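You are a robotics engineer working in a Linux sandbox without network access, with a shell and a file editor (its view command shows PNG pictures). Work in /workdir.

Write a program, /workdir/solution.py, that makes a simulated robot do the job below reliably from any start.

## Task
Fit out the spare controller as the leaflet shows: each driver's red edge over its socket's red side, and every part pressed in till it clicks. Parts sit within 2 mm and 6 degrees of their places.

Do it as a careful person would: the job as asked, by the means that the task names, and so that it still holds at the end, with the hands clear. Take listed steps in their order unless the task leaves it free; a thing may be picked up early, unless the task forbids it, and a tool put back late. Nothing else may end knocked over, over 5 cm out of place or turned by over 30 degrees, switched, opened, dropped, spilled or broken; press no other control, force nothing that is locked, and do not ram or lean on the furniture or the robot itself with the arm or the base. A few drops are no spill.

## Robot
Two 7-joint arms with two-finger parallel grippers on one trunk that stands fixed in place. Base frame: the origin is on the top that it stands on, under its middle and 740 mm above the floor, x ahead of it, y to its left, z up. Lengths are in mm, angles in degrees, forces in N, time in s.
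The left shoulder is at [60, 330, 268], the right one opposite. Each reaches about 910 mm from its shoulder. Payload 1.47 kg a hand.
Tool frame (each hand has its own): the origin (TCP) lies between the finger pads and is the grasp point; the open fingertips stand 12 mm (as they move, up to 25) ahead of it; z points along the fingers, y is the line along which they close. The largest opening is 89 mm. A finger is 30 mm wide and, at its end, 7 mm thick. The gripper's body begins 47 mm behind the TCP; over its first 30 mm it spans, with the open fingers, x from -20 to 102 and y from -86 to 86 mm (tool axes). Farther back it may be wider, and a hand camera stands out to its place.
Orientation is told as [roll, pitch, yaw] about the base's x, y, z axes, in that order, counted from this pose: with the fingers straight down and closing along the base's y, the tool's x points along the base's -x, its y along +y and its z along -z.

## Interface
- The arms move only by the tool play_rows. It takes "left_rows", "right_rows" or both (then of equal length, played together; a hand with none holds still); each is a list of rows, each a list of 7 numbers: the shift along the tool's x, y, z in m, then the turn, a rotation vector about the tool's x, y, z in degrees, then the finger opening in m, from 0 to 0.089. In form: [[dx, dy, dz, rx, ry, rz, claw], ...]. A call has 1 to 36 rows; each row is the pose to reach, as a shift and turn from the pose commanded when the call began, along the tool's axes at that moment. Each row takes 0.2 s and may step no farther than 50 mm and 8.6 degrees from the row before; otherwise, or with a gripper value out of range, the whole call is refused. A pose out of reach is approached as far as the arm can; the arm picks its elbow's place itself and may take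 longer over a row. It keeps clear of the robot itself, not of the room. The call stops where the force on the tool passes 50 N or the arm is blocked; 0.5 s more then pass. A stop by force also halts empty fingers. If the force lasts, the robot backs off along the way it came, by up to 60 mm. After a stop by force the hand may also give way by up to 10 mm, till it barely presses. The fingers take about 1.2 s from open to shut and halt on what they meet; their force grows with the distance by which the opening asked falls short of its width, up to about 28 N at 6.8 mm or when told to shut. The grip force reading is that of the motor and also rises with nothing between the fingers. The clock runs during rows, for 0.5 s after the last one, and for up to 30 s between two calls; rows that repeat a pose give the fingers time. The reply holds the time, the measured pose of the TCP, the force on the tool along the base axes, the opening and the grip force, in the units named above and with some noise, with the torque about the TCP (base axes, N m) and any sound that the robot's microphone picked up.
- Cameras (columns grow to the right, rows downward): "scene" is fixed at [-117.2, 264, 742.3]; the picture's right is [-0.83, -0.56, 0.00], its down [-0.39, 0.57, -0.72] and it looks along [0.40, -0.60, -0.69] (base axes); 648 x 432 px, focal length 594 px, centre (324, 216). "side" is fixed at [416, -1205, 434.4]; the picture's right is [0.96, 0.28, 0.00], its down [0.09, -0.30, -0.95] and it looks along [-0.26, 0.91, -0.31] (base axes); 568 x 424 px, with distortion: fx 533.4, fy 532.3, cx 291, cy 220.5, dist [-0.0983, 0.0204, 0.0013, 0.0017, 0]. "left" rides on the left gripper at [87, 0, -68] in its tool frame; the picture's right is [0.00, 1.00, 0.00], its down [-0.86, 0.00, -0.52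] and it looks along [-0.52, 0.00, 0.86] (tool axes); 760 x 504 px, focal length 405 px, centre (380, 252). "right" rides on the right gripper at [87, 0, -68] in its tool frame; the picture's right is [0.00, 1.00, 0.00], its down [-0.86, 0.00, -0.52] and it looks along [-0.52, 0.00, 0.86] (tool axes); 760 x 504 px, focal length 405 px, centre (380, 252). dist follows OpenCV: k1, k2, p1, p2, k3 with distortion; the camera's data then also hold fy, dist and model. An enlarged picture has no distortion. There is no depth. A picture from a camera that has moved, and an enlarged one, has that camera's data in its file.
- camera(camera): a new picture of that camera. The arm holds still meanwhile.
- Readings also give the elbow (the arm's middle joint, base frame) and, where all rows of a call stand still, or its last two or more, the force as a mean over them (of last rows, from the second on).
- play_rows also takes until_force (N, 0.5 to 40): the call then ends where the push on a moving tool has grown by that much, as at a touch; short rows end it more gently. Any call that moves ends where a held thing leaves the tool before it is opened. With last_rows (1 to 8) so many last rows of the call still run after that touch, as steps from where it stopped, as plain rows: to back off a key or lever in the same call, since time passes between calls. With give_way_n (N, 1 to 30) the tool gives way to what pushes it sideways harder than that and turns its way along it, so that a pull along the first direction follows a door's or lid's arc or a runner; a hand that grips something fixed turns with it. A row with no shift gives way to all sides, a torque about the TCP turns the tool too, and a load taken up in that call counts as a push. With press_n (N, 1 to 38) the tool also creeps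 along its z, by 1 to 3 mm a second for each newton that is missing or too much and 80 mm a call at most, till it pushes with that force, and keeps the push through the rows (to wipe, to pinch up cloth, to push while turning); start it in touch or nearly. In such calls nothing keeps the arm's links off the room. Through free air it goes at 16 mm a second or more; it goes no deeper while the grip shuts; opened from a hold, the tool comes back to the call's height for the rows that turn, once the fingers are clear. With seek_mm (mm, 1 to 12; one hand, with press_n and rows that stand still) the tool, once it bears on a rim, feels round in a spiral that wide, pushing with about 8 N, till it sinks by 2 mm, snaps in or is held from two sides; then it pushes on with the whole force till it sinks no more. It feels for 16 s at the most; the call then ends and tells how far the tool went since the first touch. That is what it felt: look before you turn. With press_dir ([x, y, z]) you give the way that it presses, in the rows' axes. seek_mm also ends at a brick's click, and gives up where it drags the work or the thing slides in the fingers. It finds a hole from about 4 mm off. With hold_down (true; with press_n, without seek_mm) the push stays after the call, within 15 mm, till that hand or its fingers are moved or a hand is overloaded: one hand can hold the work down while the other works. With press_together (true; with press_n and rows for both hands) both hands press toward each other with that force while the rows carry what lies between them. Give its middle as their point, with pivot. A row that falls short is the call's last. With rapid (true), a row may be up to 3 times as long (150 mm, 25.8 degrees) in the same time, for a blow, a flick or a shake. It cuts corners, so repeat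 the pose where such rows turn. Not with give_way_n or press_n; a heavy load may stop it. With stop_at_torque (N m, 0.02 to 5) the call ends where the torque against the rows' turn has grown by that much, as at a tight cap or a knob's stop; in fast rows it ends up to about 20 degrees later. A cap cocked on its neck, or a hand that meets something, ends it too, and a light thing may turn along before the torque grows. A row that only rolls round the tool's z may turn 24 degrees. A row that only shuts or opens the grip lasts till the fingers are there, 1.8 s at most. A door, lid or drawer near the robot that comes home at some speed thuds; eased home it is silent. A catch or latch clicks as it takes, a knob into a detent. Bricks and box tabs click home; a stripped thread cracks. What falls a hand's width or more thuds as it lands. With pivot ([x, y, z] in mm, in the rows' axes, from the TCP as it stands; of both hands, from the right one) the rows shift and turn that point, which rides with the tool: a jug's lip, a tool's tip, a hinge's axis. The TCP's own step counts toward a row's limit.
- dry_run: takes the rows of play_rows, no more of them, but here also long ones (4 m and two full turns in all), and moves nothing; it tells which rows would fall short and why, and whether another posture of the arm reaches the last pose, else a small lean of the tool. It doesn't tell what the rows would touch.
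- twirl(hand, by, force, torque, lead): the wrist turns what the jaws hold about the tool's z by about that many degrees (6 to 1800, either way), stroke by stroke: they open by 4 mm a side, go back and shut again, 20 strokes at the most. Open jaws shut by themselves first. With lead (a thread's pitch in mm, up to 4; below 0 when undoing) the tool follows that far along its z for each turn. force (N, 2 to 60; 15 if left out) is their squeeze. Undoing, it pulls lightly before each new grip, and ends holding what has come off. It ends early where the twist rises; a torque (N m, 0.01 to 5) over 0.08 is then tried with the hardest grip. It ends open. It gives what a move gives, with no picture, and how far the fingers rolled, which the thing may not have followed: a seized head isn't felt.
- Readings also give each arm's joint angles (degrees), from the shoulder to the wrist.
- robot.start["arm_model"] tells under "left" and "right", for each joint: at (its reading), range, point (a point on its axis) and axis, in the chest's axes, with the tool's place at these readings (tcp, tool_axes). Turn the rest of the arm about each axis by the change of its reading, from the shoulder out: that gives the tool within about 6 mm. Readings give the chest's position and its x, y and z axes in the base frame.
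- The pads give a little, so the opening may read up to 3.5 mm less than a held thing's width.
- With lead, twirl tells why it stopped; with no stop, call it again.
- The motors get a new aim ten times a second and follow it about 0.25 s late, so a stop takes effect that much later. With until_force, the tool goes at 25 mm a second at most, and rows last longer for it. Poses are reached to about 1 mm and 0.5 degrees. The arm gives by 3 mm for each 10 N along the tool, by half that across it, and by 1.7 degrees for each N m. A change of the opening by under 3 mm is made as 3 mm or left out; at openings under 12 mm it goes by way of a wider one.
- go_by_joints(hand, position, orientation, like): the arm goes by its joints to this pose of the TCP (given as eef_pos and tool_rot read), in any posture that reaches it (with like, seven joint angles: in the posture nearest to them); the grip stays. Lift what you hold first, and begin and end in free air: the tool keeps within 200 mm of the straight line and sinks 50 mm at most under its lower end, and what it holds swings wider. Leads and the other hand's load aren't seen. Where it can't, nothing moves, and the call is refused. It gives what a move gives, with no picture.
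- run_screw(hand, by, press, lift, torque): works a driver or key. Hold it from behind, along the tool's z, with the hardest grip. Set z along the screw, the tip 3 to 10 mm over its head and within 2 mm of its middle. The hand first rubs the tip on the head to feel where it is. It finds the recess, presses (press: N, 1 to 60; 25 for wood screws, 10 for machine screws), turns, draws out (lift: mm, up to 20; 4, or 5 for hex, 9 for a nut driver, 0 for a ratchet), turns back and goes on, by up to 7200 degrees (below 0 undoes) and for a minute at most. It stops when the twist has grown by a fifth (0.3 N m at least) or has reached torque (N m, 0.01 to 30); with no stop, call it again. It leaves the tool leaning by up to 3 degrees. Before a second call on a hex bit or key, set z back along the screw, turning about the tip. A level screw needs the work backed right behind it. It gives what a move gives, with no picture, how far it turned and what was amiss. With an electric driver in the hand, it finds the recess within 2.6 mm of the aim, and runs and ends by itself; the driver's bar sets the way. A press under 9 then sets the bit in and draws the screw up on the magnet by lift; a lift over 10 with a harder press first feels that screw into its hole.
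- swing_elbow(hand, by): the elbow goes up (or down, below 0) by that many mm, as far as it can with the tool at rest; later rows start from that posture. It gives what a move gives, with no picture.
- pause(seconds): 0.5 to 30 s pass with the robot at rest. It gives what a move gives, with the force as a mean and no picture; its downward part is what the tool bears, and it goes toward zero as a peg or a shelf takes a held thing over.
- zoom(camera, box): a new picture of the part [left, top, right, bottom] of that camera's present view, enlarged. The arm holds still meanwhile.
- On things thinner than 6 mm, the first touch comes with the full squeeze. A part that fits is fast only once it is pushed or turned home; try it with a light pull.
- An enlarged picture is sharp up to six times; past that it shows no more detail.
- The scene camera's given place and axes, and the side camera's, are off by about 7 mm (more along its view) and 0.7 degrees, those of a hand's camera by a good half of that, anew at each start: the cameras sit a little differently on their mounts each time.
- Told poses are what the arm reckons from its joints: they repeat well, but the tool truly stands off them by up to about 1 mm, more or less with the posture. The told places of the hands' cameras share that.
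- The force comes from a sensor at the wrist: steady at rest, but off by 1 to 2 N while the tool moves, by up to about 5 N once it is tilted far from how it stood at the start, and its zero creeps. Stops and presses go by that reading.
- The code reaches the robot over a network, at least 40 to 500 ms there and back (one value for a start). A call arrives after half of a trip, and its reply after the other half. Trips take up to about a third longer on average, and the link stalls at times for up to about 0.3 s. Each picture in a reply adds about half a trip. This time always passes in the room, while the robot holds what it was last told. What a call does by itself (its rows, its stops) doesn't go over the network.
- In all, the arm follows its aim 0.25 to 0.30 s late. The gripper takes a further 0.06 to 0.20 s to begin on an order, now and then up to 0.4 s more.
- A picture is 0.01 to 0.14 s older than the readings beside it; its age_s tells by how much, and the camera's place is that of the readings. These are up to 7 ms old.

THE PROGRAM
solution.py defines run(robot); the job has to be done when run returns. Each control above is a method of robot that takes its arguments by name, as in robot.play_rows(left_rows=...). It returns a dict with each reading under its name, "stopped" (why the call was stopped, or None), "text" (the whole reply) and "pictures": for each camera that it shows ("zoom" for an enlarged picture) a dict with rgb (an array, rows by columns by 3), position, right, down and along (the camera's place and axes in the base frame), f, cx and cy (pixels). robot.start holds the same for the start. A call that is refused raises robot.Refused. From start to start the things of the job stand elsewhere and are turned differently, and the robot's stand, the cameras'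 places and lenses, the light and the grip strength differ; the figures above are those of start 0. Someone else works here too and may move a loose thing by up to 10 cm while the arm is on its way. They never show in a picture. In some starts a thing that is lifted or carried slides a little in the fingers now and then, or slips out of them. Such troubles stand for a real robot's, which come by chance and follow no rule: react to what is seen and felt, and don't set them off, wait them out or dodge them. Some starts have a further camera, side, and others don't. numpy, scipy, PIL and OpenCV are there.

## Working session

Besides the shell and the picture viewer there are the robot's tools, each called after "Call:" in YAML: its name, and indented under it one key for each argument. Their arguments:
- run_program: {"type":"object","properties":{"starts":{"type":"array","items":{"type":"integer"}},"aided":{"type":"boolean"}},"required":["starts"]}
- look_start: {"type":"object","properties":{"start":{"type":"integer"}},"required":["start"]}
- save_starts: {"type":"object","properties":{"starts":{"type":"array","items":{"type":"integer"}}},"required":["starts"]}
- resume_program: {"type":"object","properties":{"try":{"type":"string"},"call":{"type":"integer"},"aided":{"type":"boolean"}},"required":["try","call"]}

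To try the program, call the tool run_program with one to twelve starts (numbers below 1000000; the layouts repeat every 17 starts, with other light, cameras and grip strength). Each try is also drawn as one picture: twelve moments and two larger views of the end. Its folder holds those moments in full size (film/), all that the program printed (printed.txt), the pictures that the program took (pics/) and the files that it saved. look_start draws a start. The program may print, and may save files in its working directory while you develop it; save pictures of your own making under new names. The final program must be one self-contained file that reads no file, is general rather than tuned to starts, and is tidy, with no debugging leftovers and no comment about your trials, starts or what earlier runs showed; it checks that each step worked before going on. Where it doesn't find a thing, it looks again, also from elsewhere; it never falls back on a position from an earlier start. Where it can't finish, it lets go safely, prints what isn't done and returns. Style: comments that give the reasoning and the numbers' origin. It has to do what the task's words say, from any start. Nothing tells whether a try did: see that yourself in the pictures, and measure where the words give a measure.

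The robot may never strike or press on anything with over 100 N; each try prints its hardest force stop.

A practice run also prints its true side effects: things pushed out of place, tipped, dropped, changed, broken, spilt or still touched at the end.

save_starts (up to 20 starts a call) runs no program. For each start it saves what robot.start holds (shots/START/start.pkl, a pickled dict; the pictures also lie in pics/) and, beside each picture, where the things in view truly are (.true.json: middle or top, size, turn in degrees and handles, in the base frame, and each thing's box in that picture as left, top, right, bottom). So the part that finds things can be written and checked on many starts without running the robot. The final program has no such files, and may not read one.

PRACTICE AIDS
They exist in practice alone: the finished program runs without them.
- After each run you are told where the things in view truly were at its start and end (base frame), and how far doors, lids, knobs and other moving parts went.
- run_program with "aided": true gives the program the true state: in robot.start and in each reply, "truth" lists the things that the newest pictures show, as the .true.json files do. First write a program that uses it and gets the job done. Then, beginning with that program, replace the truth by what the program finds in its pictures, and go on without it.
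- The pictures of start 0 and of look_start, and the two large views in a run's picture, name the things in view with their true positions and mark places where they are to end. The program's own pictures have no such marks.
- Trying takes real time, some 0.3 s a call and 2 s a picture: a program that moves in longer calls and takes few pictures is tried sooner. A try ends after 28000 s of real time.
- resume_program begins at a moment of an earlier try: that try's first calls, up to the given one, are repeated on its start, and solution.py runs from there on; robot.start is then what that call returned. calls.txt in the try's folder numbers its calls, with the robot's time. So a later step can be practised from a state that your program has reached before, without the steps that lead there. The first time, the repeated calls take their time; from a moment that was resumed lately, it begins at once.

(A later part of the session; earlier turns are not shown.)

```bash
cd /workdir && cat src/10_geometry.py src/20_shapes.py src/25_models.py
```

```text
import itertools

import cv2
import numpy as np
from scipy.optimize import least_squares
from scipy.spatial.transform import Rotation

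# ---------------------------------------------------------------- geometry
# Poses are 4 x 4 matrices in the base frame; lengths are mm, angles degrees.

TOOL_DOWN = np.diag([-1.0, 1.0, -1.0])  # the tool's axes at roll = pitch = yaw = 0


def pose(position=(0, 0, 0), rotation=np.eye(3)):
    matrix = np.eye(4)
    matrix[:3, :3], matrix[:3, 3] = rotation, position
    return matrix


def turn(x=0.0, y=0.0, z=0.0):
    """Rotation matrix of a rotation vector."""
    return Rotation.from_rotvec([x, y, z], degrees=True).as_matrix()


def turn_of(rotation):
    return Rotation.from_matrix(rotation[:3, :3]).as_rotvec(degrees=True)


def nudge(six):
    """Pose of a shift and a rotation vector."""
    return pose(six[:3], turn(*six[3:6]))


def inverse(matrix):
    return pose(-matrix[:3, :3].T @ matrix[:3, 3], matrix[:3, :3].T)


def apply(matrix, points):
    return np.asarray(points, float) @ matrix[:3, :3].T + matrix[:3, 3]


def shifted(matrix, by):
    return pose(matrix[:3, 3] + by, matrix[:3, :3])


def tool_pose(position, rpy):
    return pose(position, Rotation.from_euler("xyz", rpy, degrees=True).as_matrix() @ TOOL_DOWN)


def tool_rpy(matrix):
    return Rotation.from_matrix(matrix[:3, :3] @ TOOL_DOWN).as_euler("xyz", degrees=True)


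def yaw_of(matrix):
    """Heading of a pose's y axis, counted from the base's y."""
    return np.degrees(np.arctan2(-matrix[0, 1], matrix[1, 1]))


def wrap(angle, period=360.0):
    return (angle + period / 2) % period - period / 2


def gap(a, b):
    """Distance and angle between two poses."""
    return np.linalg.norm(a[:3, 3] - b[:3, 3]), np.linalg.norm(turn_of(a[:3, :3].T @ b[:3, :3]))


# ---------------------------------------------------------------- shapes
# Every thing is a set of boxes, measured from close pictures of it.

PAINT = {  # rough RGB of an upward face; only the direction of a difference is used
    "red": (205, 45, 40), "blue": (35, 95, 200), "gold": (205, 140, 35), "yellow": (220, 180, 30),
    "orange": (230, 120, 40), "white": (225, 220, 205), "cream": (200, 192, 160),
    "black": (55, 53, 52), "hole": (14, 12, 12), "green": (45, 100, 60), "grey": (135, 133, 138),
    "brass": (215, 140, 60), "steel": (np.nan,) * 3, "pink": (220, 150, 155),
    "stand": (200, 192, 188), "finger": (36, 34, 32),
}
SIDE_SHADE = 0.6  # light comes from above, so upright faces are darker


def box(paint, x, y, z, at=(0, 0), radius=0.0):
    """A box of width x and y about `at`, spanning the heights z, its edges rounded by `radius`."""
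    return (at[0] - x / 2, at[1] - y / 2, z[0]), (at[0] + x / 2, at[1] + y / 2, z[1]), paint, radius


def opening(x, y, z, at):
    """A hole in a top face, as a dark film on it."""
    return box("hole", x, y, (z, z + 0.01), at)


class Shape:
    """Boxes in a thing's own frame, with sample points along their edges."""

    def __init__(self, boxes, spacing=1.0):
        self.low = np.array([b[0] for b in boxes], float)
        self.high = np.array([b[1] for b in boxes], float)
        self.paints = np.array([b[2] for b in boxes])
        self.colours = np.array([PAINT[b[2]] for b in boxes], float)
        self.radii = np.array([b[3] for b in boxes], float)
        rows = []
        for index, size in enumerate(self.high - self.low):
            for axis in np.flatnonzero(size > 0.3):
                straight = size[axis] - 2 * self.radii[index]
                count = int(np.clip(round(straight / spacing), 1, 24))
                others = [a for a in range(3) if a != axis]
                for corner in itertools.product(*[(0, 1) if size[a] > 0.3 else (1,) for a in others]):
                    for step in range(count):
                        share = np.zeros(3)
                        share[others] = corner
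                        share[axis] = (self.radii[index] + (step + 0.5) * straight / count) / size[axis]
                        rows.append((index, axis, straight / count / 2, *share))
        rows = np.array(rows)
        self.owner, self.half, self.share = rows[:, 0].astype(int), rows[:, 2], rows[:, 3:]
        self.tangents = np.eye(3)[rows[:, 1].astype(int)]
        self.points = self.low[self.owner] + self.share * (self.high - self.low)[self.owner]
        self.box_corners = np.array([list(itertools.product(*zip(*ends))) for ends in zip(self.low, self.high)])
        self.corners = np.array(list(itertools.product(*zip(self.low.min(0), self.high.max(0)))))
        self.middle = self.corners.mean(0)

    def seen_from(self, eye, index):
        """Where these samples appear: a rounded edge shows inside its sharp one, by how much depends on the view."""
        tangents, points = self.tangents[index], self.points[index]
        outward, to_eye = (2 * self.share[index] - 1) * (1 - tangents), eye - points
        grazing = np.cross(tangents, to_eye)
        grazing *= np.sign((grazing * outward).sum(1, keepdims=True)) / np.linalg.norm(grazing, axis=1, keepdims=True)
        outline = (outward * to_eye > 0).sum(1, keepdims=True) == 1
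        return points + self.radii[self.owner[index], None] * (np.where(outline, grazing, outward / 2 ** 0.5) - outward)

    def cast(self, place, origin, rays):
        """Where rays first meet the shape: distance (inf for a miss), box and the face's normal."""
        start = apply(inverse(place), origin)
        local = rays @ place[:3, :3]
        local = np.where(np.abs(local) < 1e-9, 1e-9, local)
        enter = np.full((len(rays), len(self.low)), -np.inf)
        leave = -enter
        axis = np.zeros(enter.shape, int)
        for a in range(3):
            one = (self.low[:, a] - start[a]) / local[:, a:a + 1]
            two = (self.high[:, a] - start[a]) / local[:, a:a + 1]
            near = np.minimum(one, two)
            axis[near > enter] = a
            enter, leave = np.maximum(enter, near), np.minimum(leave, np.maximum(one, two))
        enter[(enter > leave) | (enter < 0)] = np.inf
        first = enter.argmin(1)
        each = np.arange(len(rays))
        return enter[each, first], first, place[:3, :3].T[axis[each, first]]


SOCKET_PITCH = 29.0
PIN_ROWS, PIN_PITCH = 6.35, 2.4
BOARD_LEVEL = 20.0  # the sockets' tops above the table


def board_boxes():
    """Origin: the top of the middle driver socket; y runs toward socket X, the red sides' way."""
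    pcb = -8.45
    boxes = [box("green", 114, 150, (pcb - 0.01, pcb), (-28, 0))]
    for y in np.arange(-2, 3) * SOCKET_PITCH:
        boxes.append(box("black", 24.9, 6.1, (pcb, 0), (0, y)))
        for side, paint in ((1, "red"), (-1, "black")):
            boxes.append(box(paint, 24.9, 6.65, (pcb, 0), (0, y + side * PIN_ROWS)))
            boxes += [opening(1.53, 1.82, 0, (x, y + side * PIN_ROWS)) for x in (np.arange(8) - 3.5) * PIN_PITCH]
    for y in (62, 24, -14):
        boxes.append(box("black", 9.1, 23, (pcb, 0.5), (-56, y)))
        boxes += [opening(2.1, 6.3, 0.5, (-56, y + side * 4.65)) for side in (-1, 1)]
    boxes.append(box("cream", 19.1, 24.1, (pcb, 0.5), (-56, -54)))
    for side in (-1, 1):
        boxes.append(opening(7.5, 2.1, 0.5, (-56, -54 + side * 6)))
        boxes.append(box("grey", 29, 13.1, (-14, 0.5), (0, side * 86)))
        boxes.append(opening(21.6, 5.6, 0.5, (0, side * 86)))
    return boxes


def tray_boxes():
    """What else of the controller stands in a finger's way, in the board's frame; good to 2 mm."""
    boxes = [box("grey", 122, 196, (-20, -14), (-28, 0)), box("black", 13, 13, (-8.45, -7), (-34, 0))]
    for side in (-1, 1):
        boxes += [box("grey", 3, 196, (-14, -6), (-28 + side * 61, 0)), box("grey", 16, 18, (-20, -15), (-71, side * 106))]
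    return boxes + [box("steel", 6.5, 6.5, (-8.45, -1), (21, y)) for y in np.arange(-2, 3) * SOCKET_PITCH]


def pedestal_boxes():
    """The piece of the stand that bears one fuse or the relay, in that part's frame."""
    return [box("stand", 48, 46, (-12.7, -8.7)), box("stand", 14, 25, (-8.7, 0))]


# A loose part's origin is the middle of the face it sits on when home; its axes are then the board's.

def driver_boxes(paint):
    boxes = [box("white", 20.4, 13, (2.5, 4.05), (0, -1.35)), box("red", 20.4, 2.7, (2.5, 4.05), (0, 6.5)),
             box(paint, 14.9, 9.9, (4.05, 6.0))]
    boxes += [box(paint, 1.04, 9.9, (6.0, 16.85), (x, 0)) for x in np.linspace(-6.93, 6.93, 6)]
    for side, header in ((1, "red"), (-1, "black")):
        boxes.append(box(header, 20.1, 2.94, (0, 2.5), (0, side * PIN_ROWS)))
        boxes += [box("brass", 0.68, 0.68, (-6.05, 0), (x, side * PIN_ROWS)) for x in (np.arange(8) - 3.5) * PIN_PITCH]
    return boxes


def fuse_boxes(paint):
    boxes = [box(paint, 4.24, 18.66, (0, 10.65), radius=0.5), box(paint, 5.38, 19.24, (10.65, 12.45), radius=0.3)]
    return boxes + [box("steel", 0.8, 5.2, (-6.5, 0), (0, side * 4.65)) for side in (-1, 1)]


def relay_boxes():
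    boxes = [box("black", 15.73, 21.76, (0.15, 24.9), radius=0.85)]
    return boxes + [box("brass", 6.3, 0.8, (-7.3, 0.15), (0, side * 6)) for side in (-1, 1)]


def bridge_boxes():
    boxes = [box("orange", 42, 184, (22, 24.8)), box("black", 40, 40, (24.8, 36.75))]
    for side in (-1, 1):
        boxes += [box("orange", 27.8, 6.8, (0, 22), (0, side * 86)), box("orange", 19.8, 4.8, (-7, 0), (0, side * 86))]
    return boxes
```

```bash
cd /workdir && cat src/30_fitting.py src/40_hand.py
```

```text
# ---------------------------------------------------------------- pictures and model fitting

class View:
    """A picture of the hand's camera, which stands at `place` (x right, y down, z along the view)."""

    def __init__(self, picture, place):
        self.rgb = np.ascontiguousarray(picture["rgb"][..., :3])
        self.f = float(picture["f"])
        # Pixel centres lie at whole numbers here, at halves in the camera's data.
        self.centre = np.array([picture["cx"], picture["cy"]], float) - 0.5
        if np.any(picture.get("dist", 0)):
            told, ideal = (np.array([[self.f, 0, self.centre[0]], [0, fy, self.centre[1]], [0, 0, 1]])
                           for fy in (picture.get("fy", self.f), self.f))
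            self.rgb = cv2.undistort(self.rgb, told, np.array(picture["dist"], float), None, ideal)
        self.size = np.array(self.rgb.shape[1::-1])
        self.smooth = cv2.GaussianBlur(self.rgb.astype(np.float32), (0, 0), 0.8)
        self.place = place

    @property
    def eye(self):
        return self.place[:3, 3]

    def project(self, points):
        local = (np.asarray(points, float) - self.eye) @ self.place[:3, :3]
        return local[..., :2] / np.maximum(local[..., 2:], 1.0) * self.f + self.centre

    def scale(self, points):
        """Pixels to the mm at these points."""
        return self.f / np.maximum((np.asarray(points, float) - self.eye) @ self.place[:3, 2], 1.0)

    def rays(self, pixels):
        flat = (np.asarray(pixels, float) - self.centre) / self.f
        rays = np.concatenate([flat, np.ones(flat.shape[:-1] + (1,))], -1) @ self.place[:3, :3].T
        return rays / np.linalg.norm(rays, axis=-1, keepdims=True)

    def on_level(self, pixels, z):
        rays = self.rays(pixels)
        return self.eye + rays * (z - self.eye[2]) / np.minimum(rays[..., 2:], -1e-3)

    def inside(self, pixels, margin=0):
        return np.all((pixels >= margin) & (pixels <= self.size - 1 - margin), axis=-1)

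    def colours(self, pixels):
        flat = pixels.reshape(len(pixels), -1, 2).astype(np.float32)
        found = cv2.remap(self.smooth, flat, None, cv2.INTER_LINEAR, borderMode=cv2.BORDER_REPLICATE)
        return found.reshape(pixels.shape[:-1] + (3,))


class Edges:
    """The edge samples of a shape that a view should show, with the colour step expected at each.

    `around` lists (shape, pose) of things that may hide it or lie behind it."""

    def __init__(self, view, shape, place, around=()):
        points = apply(place, shape.points)
        pixels = view.project(points)
        along = view.project(points + shape.tangents @ place[:3, :3].T * 0.1) - pixels
        length = np.linalg.norm(along, axis=1)
        scale = view.scale(points)
        index = np.flatnonzero(view.inside(pixels, 4) & (length > 0.03 * scale))
        normals = along[index, ::-1] * [-1, 1] / length[index, None]
        distance = np.linalg.norm(points[index] - view.eye, axis=1)
        sides = [self._beside(view, pixels[index] + normals * s * 0.04 * scale[index, None], shape, place, around)
                 for s in (-1, 1)]
        (far_a, colour_a), (far_b, colour_b) = sides
        step = np.where((np.isfinite(far_a) & np.isfinite(far_b))[:, None], colour_b - colour_a, np.nan)
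        strength = np.linalg.norm(step, axis=1)
        keep = (np.abs(np.minimum(far_a, far_b) - distance) < 0.35) & ~(strength < 15)
        self.index, self.normals = index[keep], normals[keep]
        self.points = shape.seen_from(apply(inverse(place), view.eye), self.index)
        self.pixels, self.scale = view.project(apply(place, self.points)), scale[self.index]
        self.reach = shape.half[self.index] * length[self.index] * 10
        # A step between two faces of one paint has no sure sign, nor has one to an unknown ground.
        hue_a, hue_b = (c / np.linalg.norm(c, axis=1, keepdims=True) for c in (colour_a, colour_b))
        ratio = np.abs(np.log(colour_a.sum(1) / colour_b.sum(1)))
        sure = np.isfinite(strength) & ((np.linalg.norm(hue_a - hue_b, axis=1) > 0.2) | (ratio > 0.7))
        self.sure = sure[keep]
        self.step = np.where(sure[:, None], step / np.maximum(strength, 1)[:, None], 0)[keep]

    @staticmethod
    def _beside(view, pixels, shape, place, around):
        rays = view.rays(pixels)
        far, colour = np.full(len(rays), np.inf), np.ones((len(rays), 3))
        for other, at in [(shape, place), *around]:
            distance, first, normal = other.cast(at, view.eye, rays)
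            shade = SIDE_SHADE + (1 - SIDE_SHADE) * np.abs(normal[:, 2:])
            nearer = distance < far
            far[nearer], colour[nearer] = distance[nearer], (other.colours[first] * shade)[nearer]
        return far, colour

    def response(self, change, level):
        """How much like the expected edge a colour change is, from 0 to 1.

        It counts relative to the brightness, so that edges between dark faces count too."""
        extra = (slice(None),) + (None,) * (change.ndim - 2)
        signed = np.maximum((change * self.step[extra]).sum(-1), 0)
        size = np.where(self.sure[extra], signed, np.linalg.norm(change, axis=-1)) / (level + 40)
        return size / (size + 0.15)

    def match(self, view, within):
        """The nearest good edge along each normal within so many mm: offsets in pixels, and weights."""
        span = np.maximum(within * self.scale, 1.5)
        half = int(np.ceil(span.max())) + 2
        offsets = np.arange(-half - 1, half + 2.0)
        along = self.normals[:, ::-1] * [1, -1] * self.reach[:, None]
        line = self.pixels[:, None] + offsets[:, None] * self.normals[:, None]
        profile = np.mean([view.colours(line + along[:, None] * s) for s in (-0.7, -0.35, 0, 0.35, 0.7)], axis=0)
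        change = profile[:, 2:] - profile[:, :-2]
        response = self.response(change, profile[:, 1:-1].mean(-1))
        slope = np.linalg.norm(change, axis=-1)
        offsets = offsets[2:-2]
        peak = (slope[:, 1:-1] >= slope[:, 2:]) & (slope[:, 1:-1] > slope[:, :-2])
        worth = response[:, 1:-1] * peak * np.exp(-(offsets / span[:, None]) ** 2) * (np.abs(offsets) <= span[:, None])
        best = worth.argmax(1)
        each = np.arange(len(best))
        before, top, after = (slope[each, best + k] for k in range(3))
        fraction = 0.5 * (before - after) / np.minimum(before - 2 * top + after, -1e-6)
        weight = np.where(worth[each, best] > 0.1, response[each, best + 1], 0)
        return offsets[best] + np.clip(fraction, -0.5, 0.5), weight


def misfit(view, edges, points, offsets):
    """Distances in mm from the projected samples to the edges found."""
    moved = ((view.project(points) - edges.pixels) * edges.normals).sum(1)
    return (moved - offsets) / edges.scale


def support(views, shape, place, around=()):
    """Share of the expected edges that the views show where they should be."""
    total = count = 0
    for view in views:
        edges = Edges(view, shape, place, around)
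        if len(edges.index):
            offsets, weight = edges.match(view, 0.4)
            slack = np.maximum(0.25 * edges.scale, 1.0)
            total += (np.minimum(weight / 0.5, 1) * np.exp(-(offsets / slack) ** 2)).sum()
            count += len(weight)
    return total / max(count, 20)


def refine(views, shape, place, spread, axes=np.eye(3), around=(), steps=(1.0, 0.6, 0.4, 0.3), expected=None):
    """Fit a pose to the edges in the views.

    `spread` is how far it may lie from `expected` (the first guess if left out), as three shifts
    and three turns along `axes`; `steps` are the shrinking search widths in mm."""
    expected = place if expected is None else expected
    frame = pose(apply(expected, shape.middle), axes)
    local = inverse(frame) @ expected
    spread = np.asarray(spread, float)
    offset = inverse(frame) @ place @ inverse(local)
    six = np.r_[offset[:3, 3], turn_of(offset)]
    for within in steps:
        place = frame @ nudge(six) @ local
        found = []
        for view in views:
            edges = Edges(view, shape, place, around)
            if len(edges.index):
                found.append((view, edges, *edges.match(view, within)))
        if not found:
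            break
        weight = np.concatenate([item[3] for item in found])

        def errors(six):
            at = frame @ nudge(six) @ local
            return np.concatenate([misfit(view, edges, apply(at, edges.points), offsets)
                                   for view, edges, offsets, _ in found])

        for _ in range(4):
            error = errors(six)
            slopes = np.array([(errors(six + d) - error) / 0.01 for d in np.eye(6) * 0.01]).T
            # Samples along one edge err together, so each counts as good to 0.3 mm only.
            trust = weight / (1 + (error / (0.25 * within)) ** 2) / 0.3 ** 2
            six = six - np.linalg.solve(slopes.T @ (slopes * trust[:, None]) + np.diag(spread ** -2),
                                        slopes.T @ (trust * error) + six / spread ** 2)
    return frame @ nudge(six) @ local


def sweep(view, shape, guesses, radius, grain, directions, around=(), keep=5):
    """Slide each guessed pose by up to `radius` mm along two directions, in steps of `grain`; the best results."""
    scale = view.scale(apply(guesses[0], shape.middle))
    shrink = min(1.0, 1 / (grain * scale))
    small = cv2.resize(view.rgb, None, fx=shrink, fy=shrink, interpolation=cv2.INTER_AREA).astype(np.float32)
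    small = cv2.GaussianBlur(small, (0, 0), 0.9)
    across, down = (cv2.Sobel(small, -1, *d, ksize=1) for d in ((1, 0), (0, 1)))
    half = int(np.ceil(radius * scale * shrink))
    stack = np.pad(np.dstack([across, down, small.mean(-1)]), ((half + 2,) * 2, (half + 2,) * 2, (0, 0)))
    windows = np.lib.stride_tricks.sliding_window_view(stack, (2 * half + 1,) * 2, axis=(0, 1))
    results = []
    for guess in guesses:
        edges = Edges(view, shape, guess, around)
        if len(edges.index) < 15:
            continue
        columns, rows = np.clip(np.round((edges.pixels + 0.5) * shrink - 0.5), 0, np.array(small.shape[1::-1]) - 1).astype(int).T + 2
        patch = np.moveaxis(windows[rows, columns], 1, -1)
        normals = edges.normals.astype(np.float32)[:, None, None]
        change = patch[..., :3] * normals[..., :1] + patch[..., 3:6] * normals[..., 1:]
        score = edges.response(change, patch[..., 6]).mean(0).astype(np.float32)
        middle = apply(guess, shape.middle)
        slopes = (view.project(middle + directions) - view.project(middle)).T
        for row, column in np.argwhere((score == cv2.dilate(score, np.ones((5, 5)))) & (score > 0.9 * score.max())):
            amounts = np.linalg.lstsq(slopes, (np.array([column, row]) - half) / shrink, rcond=None)[0]
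            results.append((score[row, column], shifted(guess, amounts @ directions)))
    results.sort(key=lambda result: -result[0])
    return [place for _, place in results[:keep]]


def locate(view, shape, guesses, radius, spread, axes=np.eye(3), around=()):
    """The best fit within `radius` mm of the guesses, along the first two of `axes`: pose and support."""
    best = guesses[0], 0.0
    grain = max(0.3, radius / 14)
    for start in sweep(view, shape, guesses, radius, grain, axes.T[:2], around):
        place = refine([view], shape, start, spread, axes, around, steps=np.geomspace(2.5 * grain, 0.3, 6))
        best = max(best, (place, support([view], shape, place, around)), key=lambda result: result[1])
    return best


# ---------------------------------------------------------------- the hand

class Trouble(Exception):
    """A step did not work; the message says what was seen or felt."""


def upright(x, y, z, yaw=180.0):
    """A tool pose with the fingers down. At a yaw of 180 the camera is on the side away from the robot's column."""
    return tool_pose([x, y, z], [0, 0, yaw])


COLUMN = np.array([60.0, -330.0, 0.0])  # the right arm's foot
HUB = upright(260, -330, 330)  # free air in front of the right shoulder, higher than the leaflet
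CLEAR_LEVEL = 56.0  # 10 mm above the tallest thing in the way, the fitted relay; carried low, a part can't fall far
# Joint angles at the hub. With the wrist flipped the hand comes 100 mm nearer to the robot's column than without;
# the first flip serves best to the left of the column, its mirror image to the right.
FLIPPED_LEFT, FLIPPED_RIGHT = [66, -37, -35, 126, 159, -86, -142], [-66, -37, 35, 126, -159, -86, 142]
PLAIN = [0, -56, 0, 142, 0, 94, 0]
UNFOLDED = tool_pose([492, -330, 554], [0, 55, 180]), [0, -40, 0, 125, 0, 40, 0]  # leads to each of the three


def fingertips(opening):
    """How far the tips stand ahead of the TCP: 55 mm links swing them from 12 (open) to 25 mm."""
    return np.sqrt(55.0 ** 2 - (opening / 2 - 9.0) ** 2) - 30.0


def finger_shape(opening):
    """Pad, plate and rib of each finger, in the tool frame."""
    layers = (29.5, 0, 2.3, (-38.1, -1)), (30.5, 2.3, 7.2, (-39.1, -1.6)), (18, 7.2, 13.4, (-75, -12))
    return Shape([box("finger", width, outer - inner, fingertips(opening) + np.array(heights),
                      (0, side * (opening + inner + outer) / 2))
                  for side in (-1, 1) for width, inner, outer, heights in layers])


def between(a, b, share):
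    return pose(a[:3, 3] + share * (b[:3, 3] - a[:3, 3]), a[:3, :3] @ turn(*share * turn_of(inverse(a) @ b)))


def raised(place, level):
    return shifted(place, [0, 0, max(level - place[2, 3], 0)])


class Hand:
    """The right hand and its camera.

    Each arrival scatters by about 0.25 mm and 0.25 degrees round the commanded pose. So moves start from
    the commanded pose (`aim`); chasing the measured one (`pose`) would add one scatter to the next."""

    def __init__(self, robot):
        self.robot = robot
        self.clicks = 0
        self.release()
        self.read(robot.start)
        self.aim, self.opening = self.pose, min(self.width, 89.0)
        told = robot.start["pictures"]["right"]
        axes = Rotation.from_matrix(np.array([told["right"], told["down"], told["along"]]).T).as_matrix()
        self.lens = View(told, pose(told["position"], axes))
        self.lens_on_tool = inverse(self.pose) @ self.lens.place

    def read(self, reply):
        self.pose = tool_pose(reply["right_eef_pos"], reply["right_tool_rot"])
        self.width = reply["right_width"]
        self.force = np.array(reply["right_contact_force"])
        self.clicks += any(word in str(reply.get("heard")) for word in ("snap", "click"))
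        return reply

    # Moving

    def rows(self, places):
        offsets = [inverse(self.aim) @ place for place in places]
        return [[*map(float, o[:3, 3] / 1000), *map(float, turn_of(o)), self.opening / 1000] for o in offsets]

    def play(self, places, **options):
        reply = self.read(self.robot.play_rows(right_rows=self.rows(places), **options))
        if "out of reach" in reply["text"]:
            reply["stopped"], self.aim = "out of reach", self.pose
        elif "now the measured one" in str(reply["stopped"]):
            self.aim = self.pose
        elif reply["stopped"]:
            # The commanded pose stays on the rows' line, as far along as the tool got.
            line = [between(a, b, s) for a, b in zip([self.aim, *places], places) for s in np.linspace(0, 1, 11)]
            self.aim = min(line, key=lambda place: sum(gap(place, self.pose)))
        else:
            self.aim = places[-1]
        return reply

    def move(self, *targets, stride=40.0, **options):
        """Along straight lines through the targets, `stride` mm a row. Tells whether it got there unstopped."""
        places = []
        for a, b in zip([self.aim, *targets], targets):
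            distance, angle = gap(a, b)
            count = int(max(distance / stride, angle / 7.5)) + 1
            places += [between(a, b, step / count) for step in range(1, count + 1)]
        for first in range(0, len(places), 22):  # 22 rows turn by less than half a circle
            stopped = self.play(places[first:first + 22], **options)["stopped"]
            if stopped:
                break
        distance, angle = gap(self.aim, self.pose)
        self.aim = shifted(self.aim, (self.pose - self.aim)[:3, 3] * (1 if distance > 2.5 else 0.25))
        if angle > 0.6:
            self.aim = pose(self.aim[:3, 3], self.pose[:3, :3])
        self.check_hold()
        return not stopped

    def check_hold(self):
        if self.holding and self.width < self.holding - 4:
            self.release()
            raise Trouble("it slipped out of the fingers")

    def release(self):
        """Note that the fingers are empty. `holding` is the width of what they hold, `hang` how far it reaches down."""
        self.holding, self.hang = 0.0, 30.0

    def push(self, way, step, limit, zero):
        """Press on along `way` till the force is `limit` N above `zero`, or something clicks.

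        The arm gives 3 mm for each 10 N, so steps set the force more finely than a stop that comes 0.25 s late.
        Under load it also strays sideways; each step yields to most of that side force (1.5 mm for 10 N)."""
        clicks = self.clicks
        for _ in range(int((0.3 * limit + 8) / step)):
            load = self.force - zero
            if -load @ way >= limit or self.clicks > clicks:
                break
            self.play([shifted(self.aim, way * step + 0.1 * (load - way * (load @ way)))] * 2)

    def rock(self, radius):
        """Circle once under load: that works legs down a hole's mouth, where friction would hold them."""
        self.play([shifted(self.aim, radius * turn(z=angle)[:, 0]) for angle in range(0, 420, 60)] + [self.aim] * 2)

    def jaws(self, opening):
        self.opening = float(opening)
        self.release()
        self.play([self.aim])

    def reaches(self, *places):
        return "every row is in reach" in self.robot.dry_run(right_rows=self.rows(places))["text"]

    def swing(self, place, joints):
        try:
            self.read(self.robot.go_by_joints(hand="right", position=place[:3, 3].tolist(),
                                              orientation=tool_rpy(place).tolist(), like=joints))
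        except self.robot.Refused:
            return False
        self.aim = self.pose
        self.check_hold()
        return True

    def take_posture(self, joints):
        self.retire()
        if not self.swing(HUB, joints) and self.swing(*UNFOLDED):
            self.swing(HUB, joints)

    def travel(self, *choices):
        """Go up, across and down to the first pose of a choice, all of whose poses are in reach. Tells which.

        Where none is, the arm tries again from the hub, in one posture after another."""
        flips = [FLIPPED_LEFT, FLIPPED_RIGHT][::1 if choices[0][0][1, 3] > HUB[1, 3] else -1]
        for posture in (None, *flips, PLAIN):
            if posture:
                self.take_posture(posture)
            for index, places in enumerate(choices):
                level = max(CLEAR_LEVEL + self.hang, min(self.aim[2, 3], places[0][2, 3]))
                route = raised(self.aim, level), raised(places[0], level), places[0]
                if self.reaches(*route, *places[1:]):
                    if not self.move(*route, stride=20.0 if self.holding else 40.0):
                        raise Trouble("the arm was stopped on its way")
                    return index
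        raise Trouble("it is out of reach")

    def retire(self):
        self.move(raised(self.aim, CLEAR_LEVEL + self.hang + 20), pose(HUB[:3, 3], self.aim[:3, :3]))

    # Looking

    def fingers(self):
        return finger_shape(self.width - (1.1 if self.holding else 0)), self.pose  # squeezed pads sink 0.55 mm each

    def look(self):
        picture = self.robot.camera(camera="right")["pictures"]["right"]
        return View(picture, self.pose @ self.lens_on_tool)

    def zoom(self, points, margin):
        """An enlarged picture that holds these points and so many mm around them."""
        self.lens.place = self.pose @ self.lens_on_tool
        pixels, room = self.lens.project(points), margin * self.lens.scale(points)[:, None]
        low, high = (pixels - room).min(0), (pixels + room).max(0)
        half = self.lens.size / 2 * np.clip(((high - low) / self.lens.size).max(), 1 / 6, 1)
        middle = np.clip((low + high) / 2, half, self.lens.size - half)
        reply = self.robot.zoom(camera="right", box=[float(v) for v in (*(middle - half), *(middle + half))])
        return View(reply["pictures"]["zoom"], self.lens.place)

    def look_round(self, spot, margin):
        """Three enlarged pictures of a spot: from nearly above, and from 35 degrees to either side."""
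        azimuth = np.degrees(np.arctan2(*(spot - COLUMN)[1::-1]))
        frame = pose([*spot[:2], 0], turn(z=np.clip(azimuth, -45, 45)))
        self.jaws(80)
        views = []
        for x, y in ((-65, 0), (-25, 85), (-25, -85)):  # the camera stands 87 mm ahead of the TCP
            self.travel(*[[frame @ upright(x + farther, y, 110)] for farther in (0, 25, 50, 75)])
            views.append(self.zoom(np.array([spot]), margin))
        return views

    def calibrate(self):
        """The camera sits about 4 mm and 0.4 degrees off its told place. The open fingers in its picture show how."""
        view = self.look()
        shape, place = self.fingers()
        guesses = [shifted(place, view.place[:3, 2] * depth) for depth in range(-14, 15)]
        seen, score = locate(view, shape, guesses, 10, [4, 4, 4, 0.2, 0.2, 0.2], view.place[:3, :3])
        if score > 0.4:
            self.lens_on_tool = inverse(seen) @ view.place
        return score > 0.4

    def level(self, flat):
        """Take out the camera's tilt, given the seen pose of something that lies level. Tells its true pose."""
        tilt = np.cross(flat[:3, 2], [0, 0, 1])
        about_tool = pose(self.pose[:3, 3], turn(*np.degrees(tilt))) @ pose(-self.pose[:3, 3])
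        self.lens_on_tool = inverse(self.pose) @ about_tool @ self.pose @ self.lens_on_tool
        return about_tool @ flat
```

```bash
cd /workdir && cat src/50_parts.py src/60_search.py src/62_fallen.py
```

```text
# ---------------------------------------------------------------- the parts and the leaflet

class Kind:
    """A kind of part, and how to handle it. Heights count from its origin.

    width  what the fingers close on, along its y
    bite   the fingertips' height in the grip; `back` shifts the grip along x, to let the camera see past the part
    aside  a shift along y that puts its legs on the rim of their holes
    level  its origin's height where it is laid out
    depth  how far a picture may overrule a known height: plain blocks look up to 2 mm nearer or farther than they are"""

    def __init__(self, name, boxes, paint, width, bite, aside, level, depth, back=0.0, period=180):
        self.name, self.shape, self.paint = name, Shape(boxes), paint
        self.width, self.bite, self.back, self.aside = width, bite, back, aside
        self.level, self.depth, self.period = level, depth, period
        # Blades stand in the slots of a stand, out of sight.
        self.loose = Shape([b for b in boxes if b[0][2] >= 0]) if depth < 1 else self.shape
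        self.legs, self.top = -self.shape.low[:, 2].min(), self.shape.high[:, 2].max()

    def grip(self, lean=0.0):
        """The tool's pose in the part's frame; a leaning finger's low corner has to clear the part's own rim."""
        tips = pose([self.back, 0, self.bite + 11 * abs(np.sin(np.radians(lean)))], turn(y=lean))
        return tips @ upright(0, 0, fingertips(self.width))


def driver(paint):
    return Kind(paint + " driver", driver_boxes(paint), paint, 9.9, 6.0, 3.2, 10.0, 3.0, period=360)


def fuse(paint):
    return Kind(paint + " fuse", fuse_boxes(paint), paint, 19.2, 3.5, 3.3, 12.7, 0.3)


BOARD, TRAY, PEDESTAL = Shape(board_boxes()), Shape(tray_boxes()), Shape(pedestal_boxes())
BLUE_DRIVER, GOLD_DRIVER = driver("blue"), driver("gold")
RELAY = Kind("relay", relay_boxes(), "black", 22.0, 11.0, 2.5, 12.7, 0.3, back=-6.0)
BRIDGE = Kind("fan bridge", bridge_boxes(), "orange", 40.0, 27.0, 3.5, 7.0, 3.0)

# The leaflet's steps in their order: what goes where, in the board's frame.
LEAFLET = (
    (BLUE_DRIVER, "socket X", (0, 2 * SOCKET_PITCH, 0.2)),
    (BLUE_DRIVER, "socket Y", (0, SOCKET_PITCH, 0.2)),
    (BLUE_DRIVER, "socket Z", (0, 0, 0.2)),
    (GOLD_DRIVER, "socket E1", (0, -SOCKET_PITCH, 0.2)),
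    (GOLD_DRIVER, "socket E2", (0, -2 * SOCKET_PITCH, 0.2)),
    (fuse("red"), "the 10 A holder", (-56, 62, 0.5)),
    (fuse("blue"), "the 15 A holder", (-56, 24, 0.5)),
    (fuse("yellow"), "the 20 A holder", (-56, -14, 0.5)),
    (RELAY, "its socket", (-56, -54, 0.85)),
    (BRIDGE, "its posts", (0, 0, 1.0)),
)


class Part:
    def __init__(self, kind, where, seat):
        self.kind, self.shape = kind, kind.shape
        self.name, self.seat = f"{kind.name} in {where}", pose(seat)
        self.place = None  # where it was last seen lying loose
        self.home = False


# ---------------------------------------------------------------- finding things

WORK_AREA = (20, -760), (540, -10)  # the table within the right arm's reach, as corners in x and y
# The first lookout shows nearly all of it; the others show its ends, and things from another side.
LOOKOUTS = [upright(*place) for place in ((385, -380, 265), (350, -540, 220), (350, -210, 220), (440, -380, 290))]
# Hue (degrees), saturation and greatest brightness of each paint, with the table balanced to a white of 1.
COLOURS = {"blue": ((200, 245), (0.45, 1), 9), "gold": ((31, 46), (0.6, 1), 9), "yellow": ((44, 62), (0.55, 1), 9),
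           "orange": ((17, 31), (0.62, 1), 9), "red": ((-12, 12), (0.5, 1), 9), "green": ((115, 175), (0.25, 1), 0.75),
           "black": ((-180, 180), (0, 0.3), 0.42)}
ALIKE = {"black": ("finger", "hole", "grey"), "yellow": ("gold", "brass"), "gold": ("orange", "yellow", "brass"), "orange": ("gold", "brass")}


def on_table(view, level):
    """Where each pixel's ray meets a level, and whether that is in the work area."""
    rows, columns = np.indices(view.rgb.shape[:2])
    points = view.on_level(np.dstack([columns, rows]), level)
    return points, np.all((points[..., :2] > WORK_AREA[0]) & (points[..., :2] < WORK_AREA[1]), axis=-1)


def table_colour(view):
    colours = view.smooth[on_table(view, 0)[1]]
    return np.median(colours[colours.sum(1) > 0.6 * np.median(colours.sum(1))], axis=0)


def patches(view, white, paint, level, least, known=()):
    """Patches of a paint of at least so many mm2, largest first, each as the corners of its outline on a level.

    `white` is the table's colour; what the `known` things show of that paint is left out."""
    points, mask = on_table(view, level)
    hue, saturation, value = cv2.split(cv2.cvtColor((view.smooth / white).astype(np.float32), cv2.COLOR_RGB2HSV))
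    hues, (palest, fullest), brightest = COLOURS[paint]
    mask &= np.abs(wrap(hue - np.mean(hues))) <= np.ptp(hues) / 2
    mask = (mask & (saturation >= palest) & (saturation <= fullest) & (value < brightest)).astype(np.uint8)
    for shape, place in known:
        for corners in apply(place, shape.box_corners[np.isin(shape.paints, [paint, *ALIKE.get(paint, ())])]):
            outline = cv2.convexHull(np.clip(view.project(corners), -9999, 9999).astype(np.int32))
            cv2.fillConvexPoly(mask, outline, 0)
            cv2.polylines(mask, [outline], True, 0, int(min(3 + 2 * view.scale(corners).min(), 30)))
    gaps = np.ones((int(max(4, 2.2 * np.median(view.scale(points)))),) * 2)  # as wide as those between a heat sink's fins
    count, labels = cv2.connectedComponents(cv2.morphologyEx(mask, cv2.MORPH_CLOSE, gaps))
    areas = np.bincount(labels.ravel(), view.scale(points).ravel() ** -2.0, count)
    order = sorted(np.flatnonzero(areas[1:] > least) + 1, key=lambda label: -areas[label])
    return [cv2.convexHull(points[labels == label][:, :2].astype(np.float32))[:, 0] for label in order]


def rectangle(outline, size):
    """The rectangle round an outline that is most like `size` (x, y), even with a corner hidden: middle, yaw, misfit."""
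    fits = []
    for yaw in range(-90, 90):
        axes = turn(z=yaw)[:2, :2]
        low, high = (outline @ axes).min(0), (outline @ axes).max(0)
        fits.append((axes @ (low + high) / 2, yaw, np.abs(high - low - size).sum()))
    return min(fits, key=lambda fit: fit[2])


def covers(shape, place, points, margin):
    """Whether any of the points lies within so many mm of a thing's outline on the table."""
    local = apply(inverse(place), points)[..., :2]
    return np.any(np.all((local > shape.corners[0, :2] - margin) & (local < shape.corners[-1, :2] + margin), axis=-1))


def board_guesses(view, white):
    """The circuit board is the largest green patch, 114 by 150 mm; its middle is 28 mm behind the sockets."""
    for outline in patches(view, white, "green", BOARD_LEVEL - 8.5, 3000)[:1]:
        middle, yaw, _ = rectangle(outline, (114, 150))
        yield [pose([*middle, BOARD_LEVEL], turn(z=yaw + end + off)) @ pose([28, 0, 0])
               for end in (0, 180) for off in (-3, -1.5, 0, 1.5, 3)]


def part_guesses(view, white, kind):
    """For each patch that could be such a part, the poses in which it might stand there."""
    if kind is BRIDGE:
        # The fan may split its orange top in two.
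        for pair in itertools.combinations_with_replacement(patches(view, white, "orange", kind.level + 24.8, 600), 2):
            middle, yaw, misfit = rectangle(np.vstack(pair), (42, 184))
            if misfit < 35:
                yield [pose([*middle, kind.level], turn(z=yaw + off)) for off in (-3, -1.5, 0, 1.5, 3)]
        return
    rise = 0.6 * kind.top
    for outline in patches(view, white, kind.paint, kind.level + rise, 150 if kind is RELAY else 25):
        middle, sides, _ = cv2.minAreaRect(outline)
        if max(sides) < (70 if kind is RELAY else 45) and min(sides) > (10 if kind is RELAY else 2):
            yield [pose([*middle, kind.level], turn(z=yaw)) for yaw in np.arange(-90, kind.period - 90, 10)]


def find_held(view, shape, expected, fingers, radius):
    """Pose and support of a part between flat pads, where it can only slide along x and z and turn about y.

    A heat sink fits nearly as well one fin further on, so each half mm is tried, and the nearer of equals wins."""
    axes = fingers[1][:3, :3]

    def best(guesses, tilt):
        places = [refine([view], shape, guess, [1.5, 0.05, 1.5, 0.1, tilt, 0.1], axes, [fingers], (0.6, 0.4, 0.3))
                  for guess in guesses]
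        return max(((place, support([view], shape, place, [fingers]) - 0.01 * gap(place, expected)[0])
                    for place in places), key=lambda fit: fit[1])

    return best([shifted(expected, axes[:, 0] * x) for x in np.arange(-radius, radius + 0.1, 0.5)], 0.5)


# ---------------------------------------------------------------- a fallen part, lying any way up

QUARTER_TURNS = Rotation.create_group("O").as_matrix()  # the 24 ways to lay a box square
FAN = np.array([turn(z=angle)[:2, 0] for angle in range(0, 360, 15)])


def fit_outlines(views, outlines, level, corners):
    """Poses in which some corners cast the outlines that the views show on a level, best first.

    Outlines are compared by how far they reach in each of 24 directions; a few misfits hardly count."""
    reaches = [(outline @ FAN.T).max(0) for outline in outlines]
    own_middle = (corners.min(0) + corners.max(0)) / 2
    rays = [np.r_[reach @ FAN * 2 / len(FAN), level] - view.eye for view, reach in zip(views, reaches)]
    across = [np.eye(3) - np.outer(ray, ray) / (ray @ ray) for ray in rays]
    middle = np.linalg.solve(sum(across), sum(a @ view.eye for a, view in zip(across, views)))

    def errors(rotations, at):
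        points = (corners - own_middle) @ np.swapaxes(rotations, -1, -2) + at
        cast = [view.eye + (points - view.eye) * (level - view.eye[2]) / (points[..., 2:] - view.eye[2]) for view in views]
        return np.concatenate([(c[..., :2] @ FAN.T).max(-2) - reach for c, reach in zip(cast, reaches)], axis=-1)

    tries = Rotation.random(3000, random_state=0).as_matrix()
    fits = []
    for start in tries[np.argsort(np.abs(errors(tries, middle)).sum(1))[:24]]:
        fit = least_squares(lambda six: errors(turn(*six[3:]) @ start, middle + six[:3]), np.zeros(6), loss="cauchy",
                            f_scale=0.7, x_scale=[1, 1, 1, 5, 5, 5], diff_step=None, max_nfev=30)
        fits.append((fit.cost, pose(middle + fit.x[:3], turn(*fit.x[3:]) @ start) @ pose(-own_middle)))
    return [place for _, place in sorted(fits, key=lambda fit: fit[0])]


def seen_well(views, shape, place, around):
    """Mean support, each view allowed its own small error in the camera's place."""
    return np.mean([support([view], shape, refine([view], shape, place, [0.5] * 3 + [0.3] * 3, around=around,
                                                  steps=(0.8, 0.4)), around) for view in views])


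def find_lying(views, white, kind, spot, known):
    """Pose and support of a part near `spot`: its colour gives the rough pose, its edges tell which end is which."""
    shape, size = kind.shape, np.ptp(kind.shape.corners, axis=0).max()
    found = [[outline for outline in patches(view, white, kind.paint, spot[2], 12, known)
              if np.linalg.norm(outline - spot[:2], axis=1).min() < 0.6 * size + 8] for view in views]
    seeing = [(view, np.vstack(outlines) if kind is BRIDGE else outlines[0]) for view, outlines in zip(views, found) if outlines]
    if len(seeing) < 2:
        return None, 0.0
    corners = shape.box_corners[shape.paints == kind.paint].reshape(-1, 3)
    rough = fit_outlines(*zip(*seeing), spot[2], corners)
    middle = pose((corners.min(0) + corners.max(0)) / 2)
    guesses = []
    for guess in rough + [rough[0] @ middle @ pose(rotation=quarter) @ inverse(middle) for quarter in QUARTER_TURNS]:
        if all(gap(guess, other)[1] > 12 for other in guesses):
            guesses.append(guess)
    spread = [3, 3, 3, 12, 12, 12]
    places = [refine(views, shape, guess, spread, steps=(2.5, 1.8, 1.3, 0.9)) for guess in guesses]
    places.sort(key=lambda place: -support(views, shape, place))
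    places = [refine(views, shape, place, spread, around=known, steps=(1.2, 0.8, 0.6, 0.5)) for place in places[:5]]
    return max(((place, seen_well(views, shape, place, known)) for place in places), key=lambda fit: fit[1])
```

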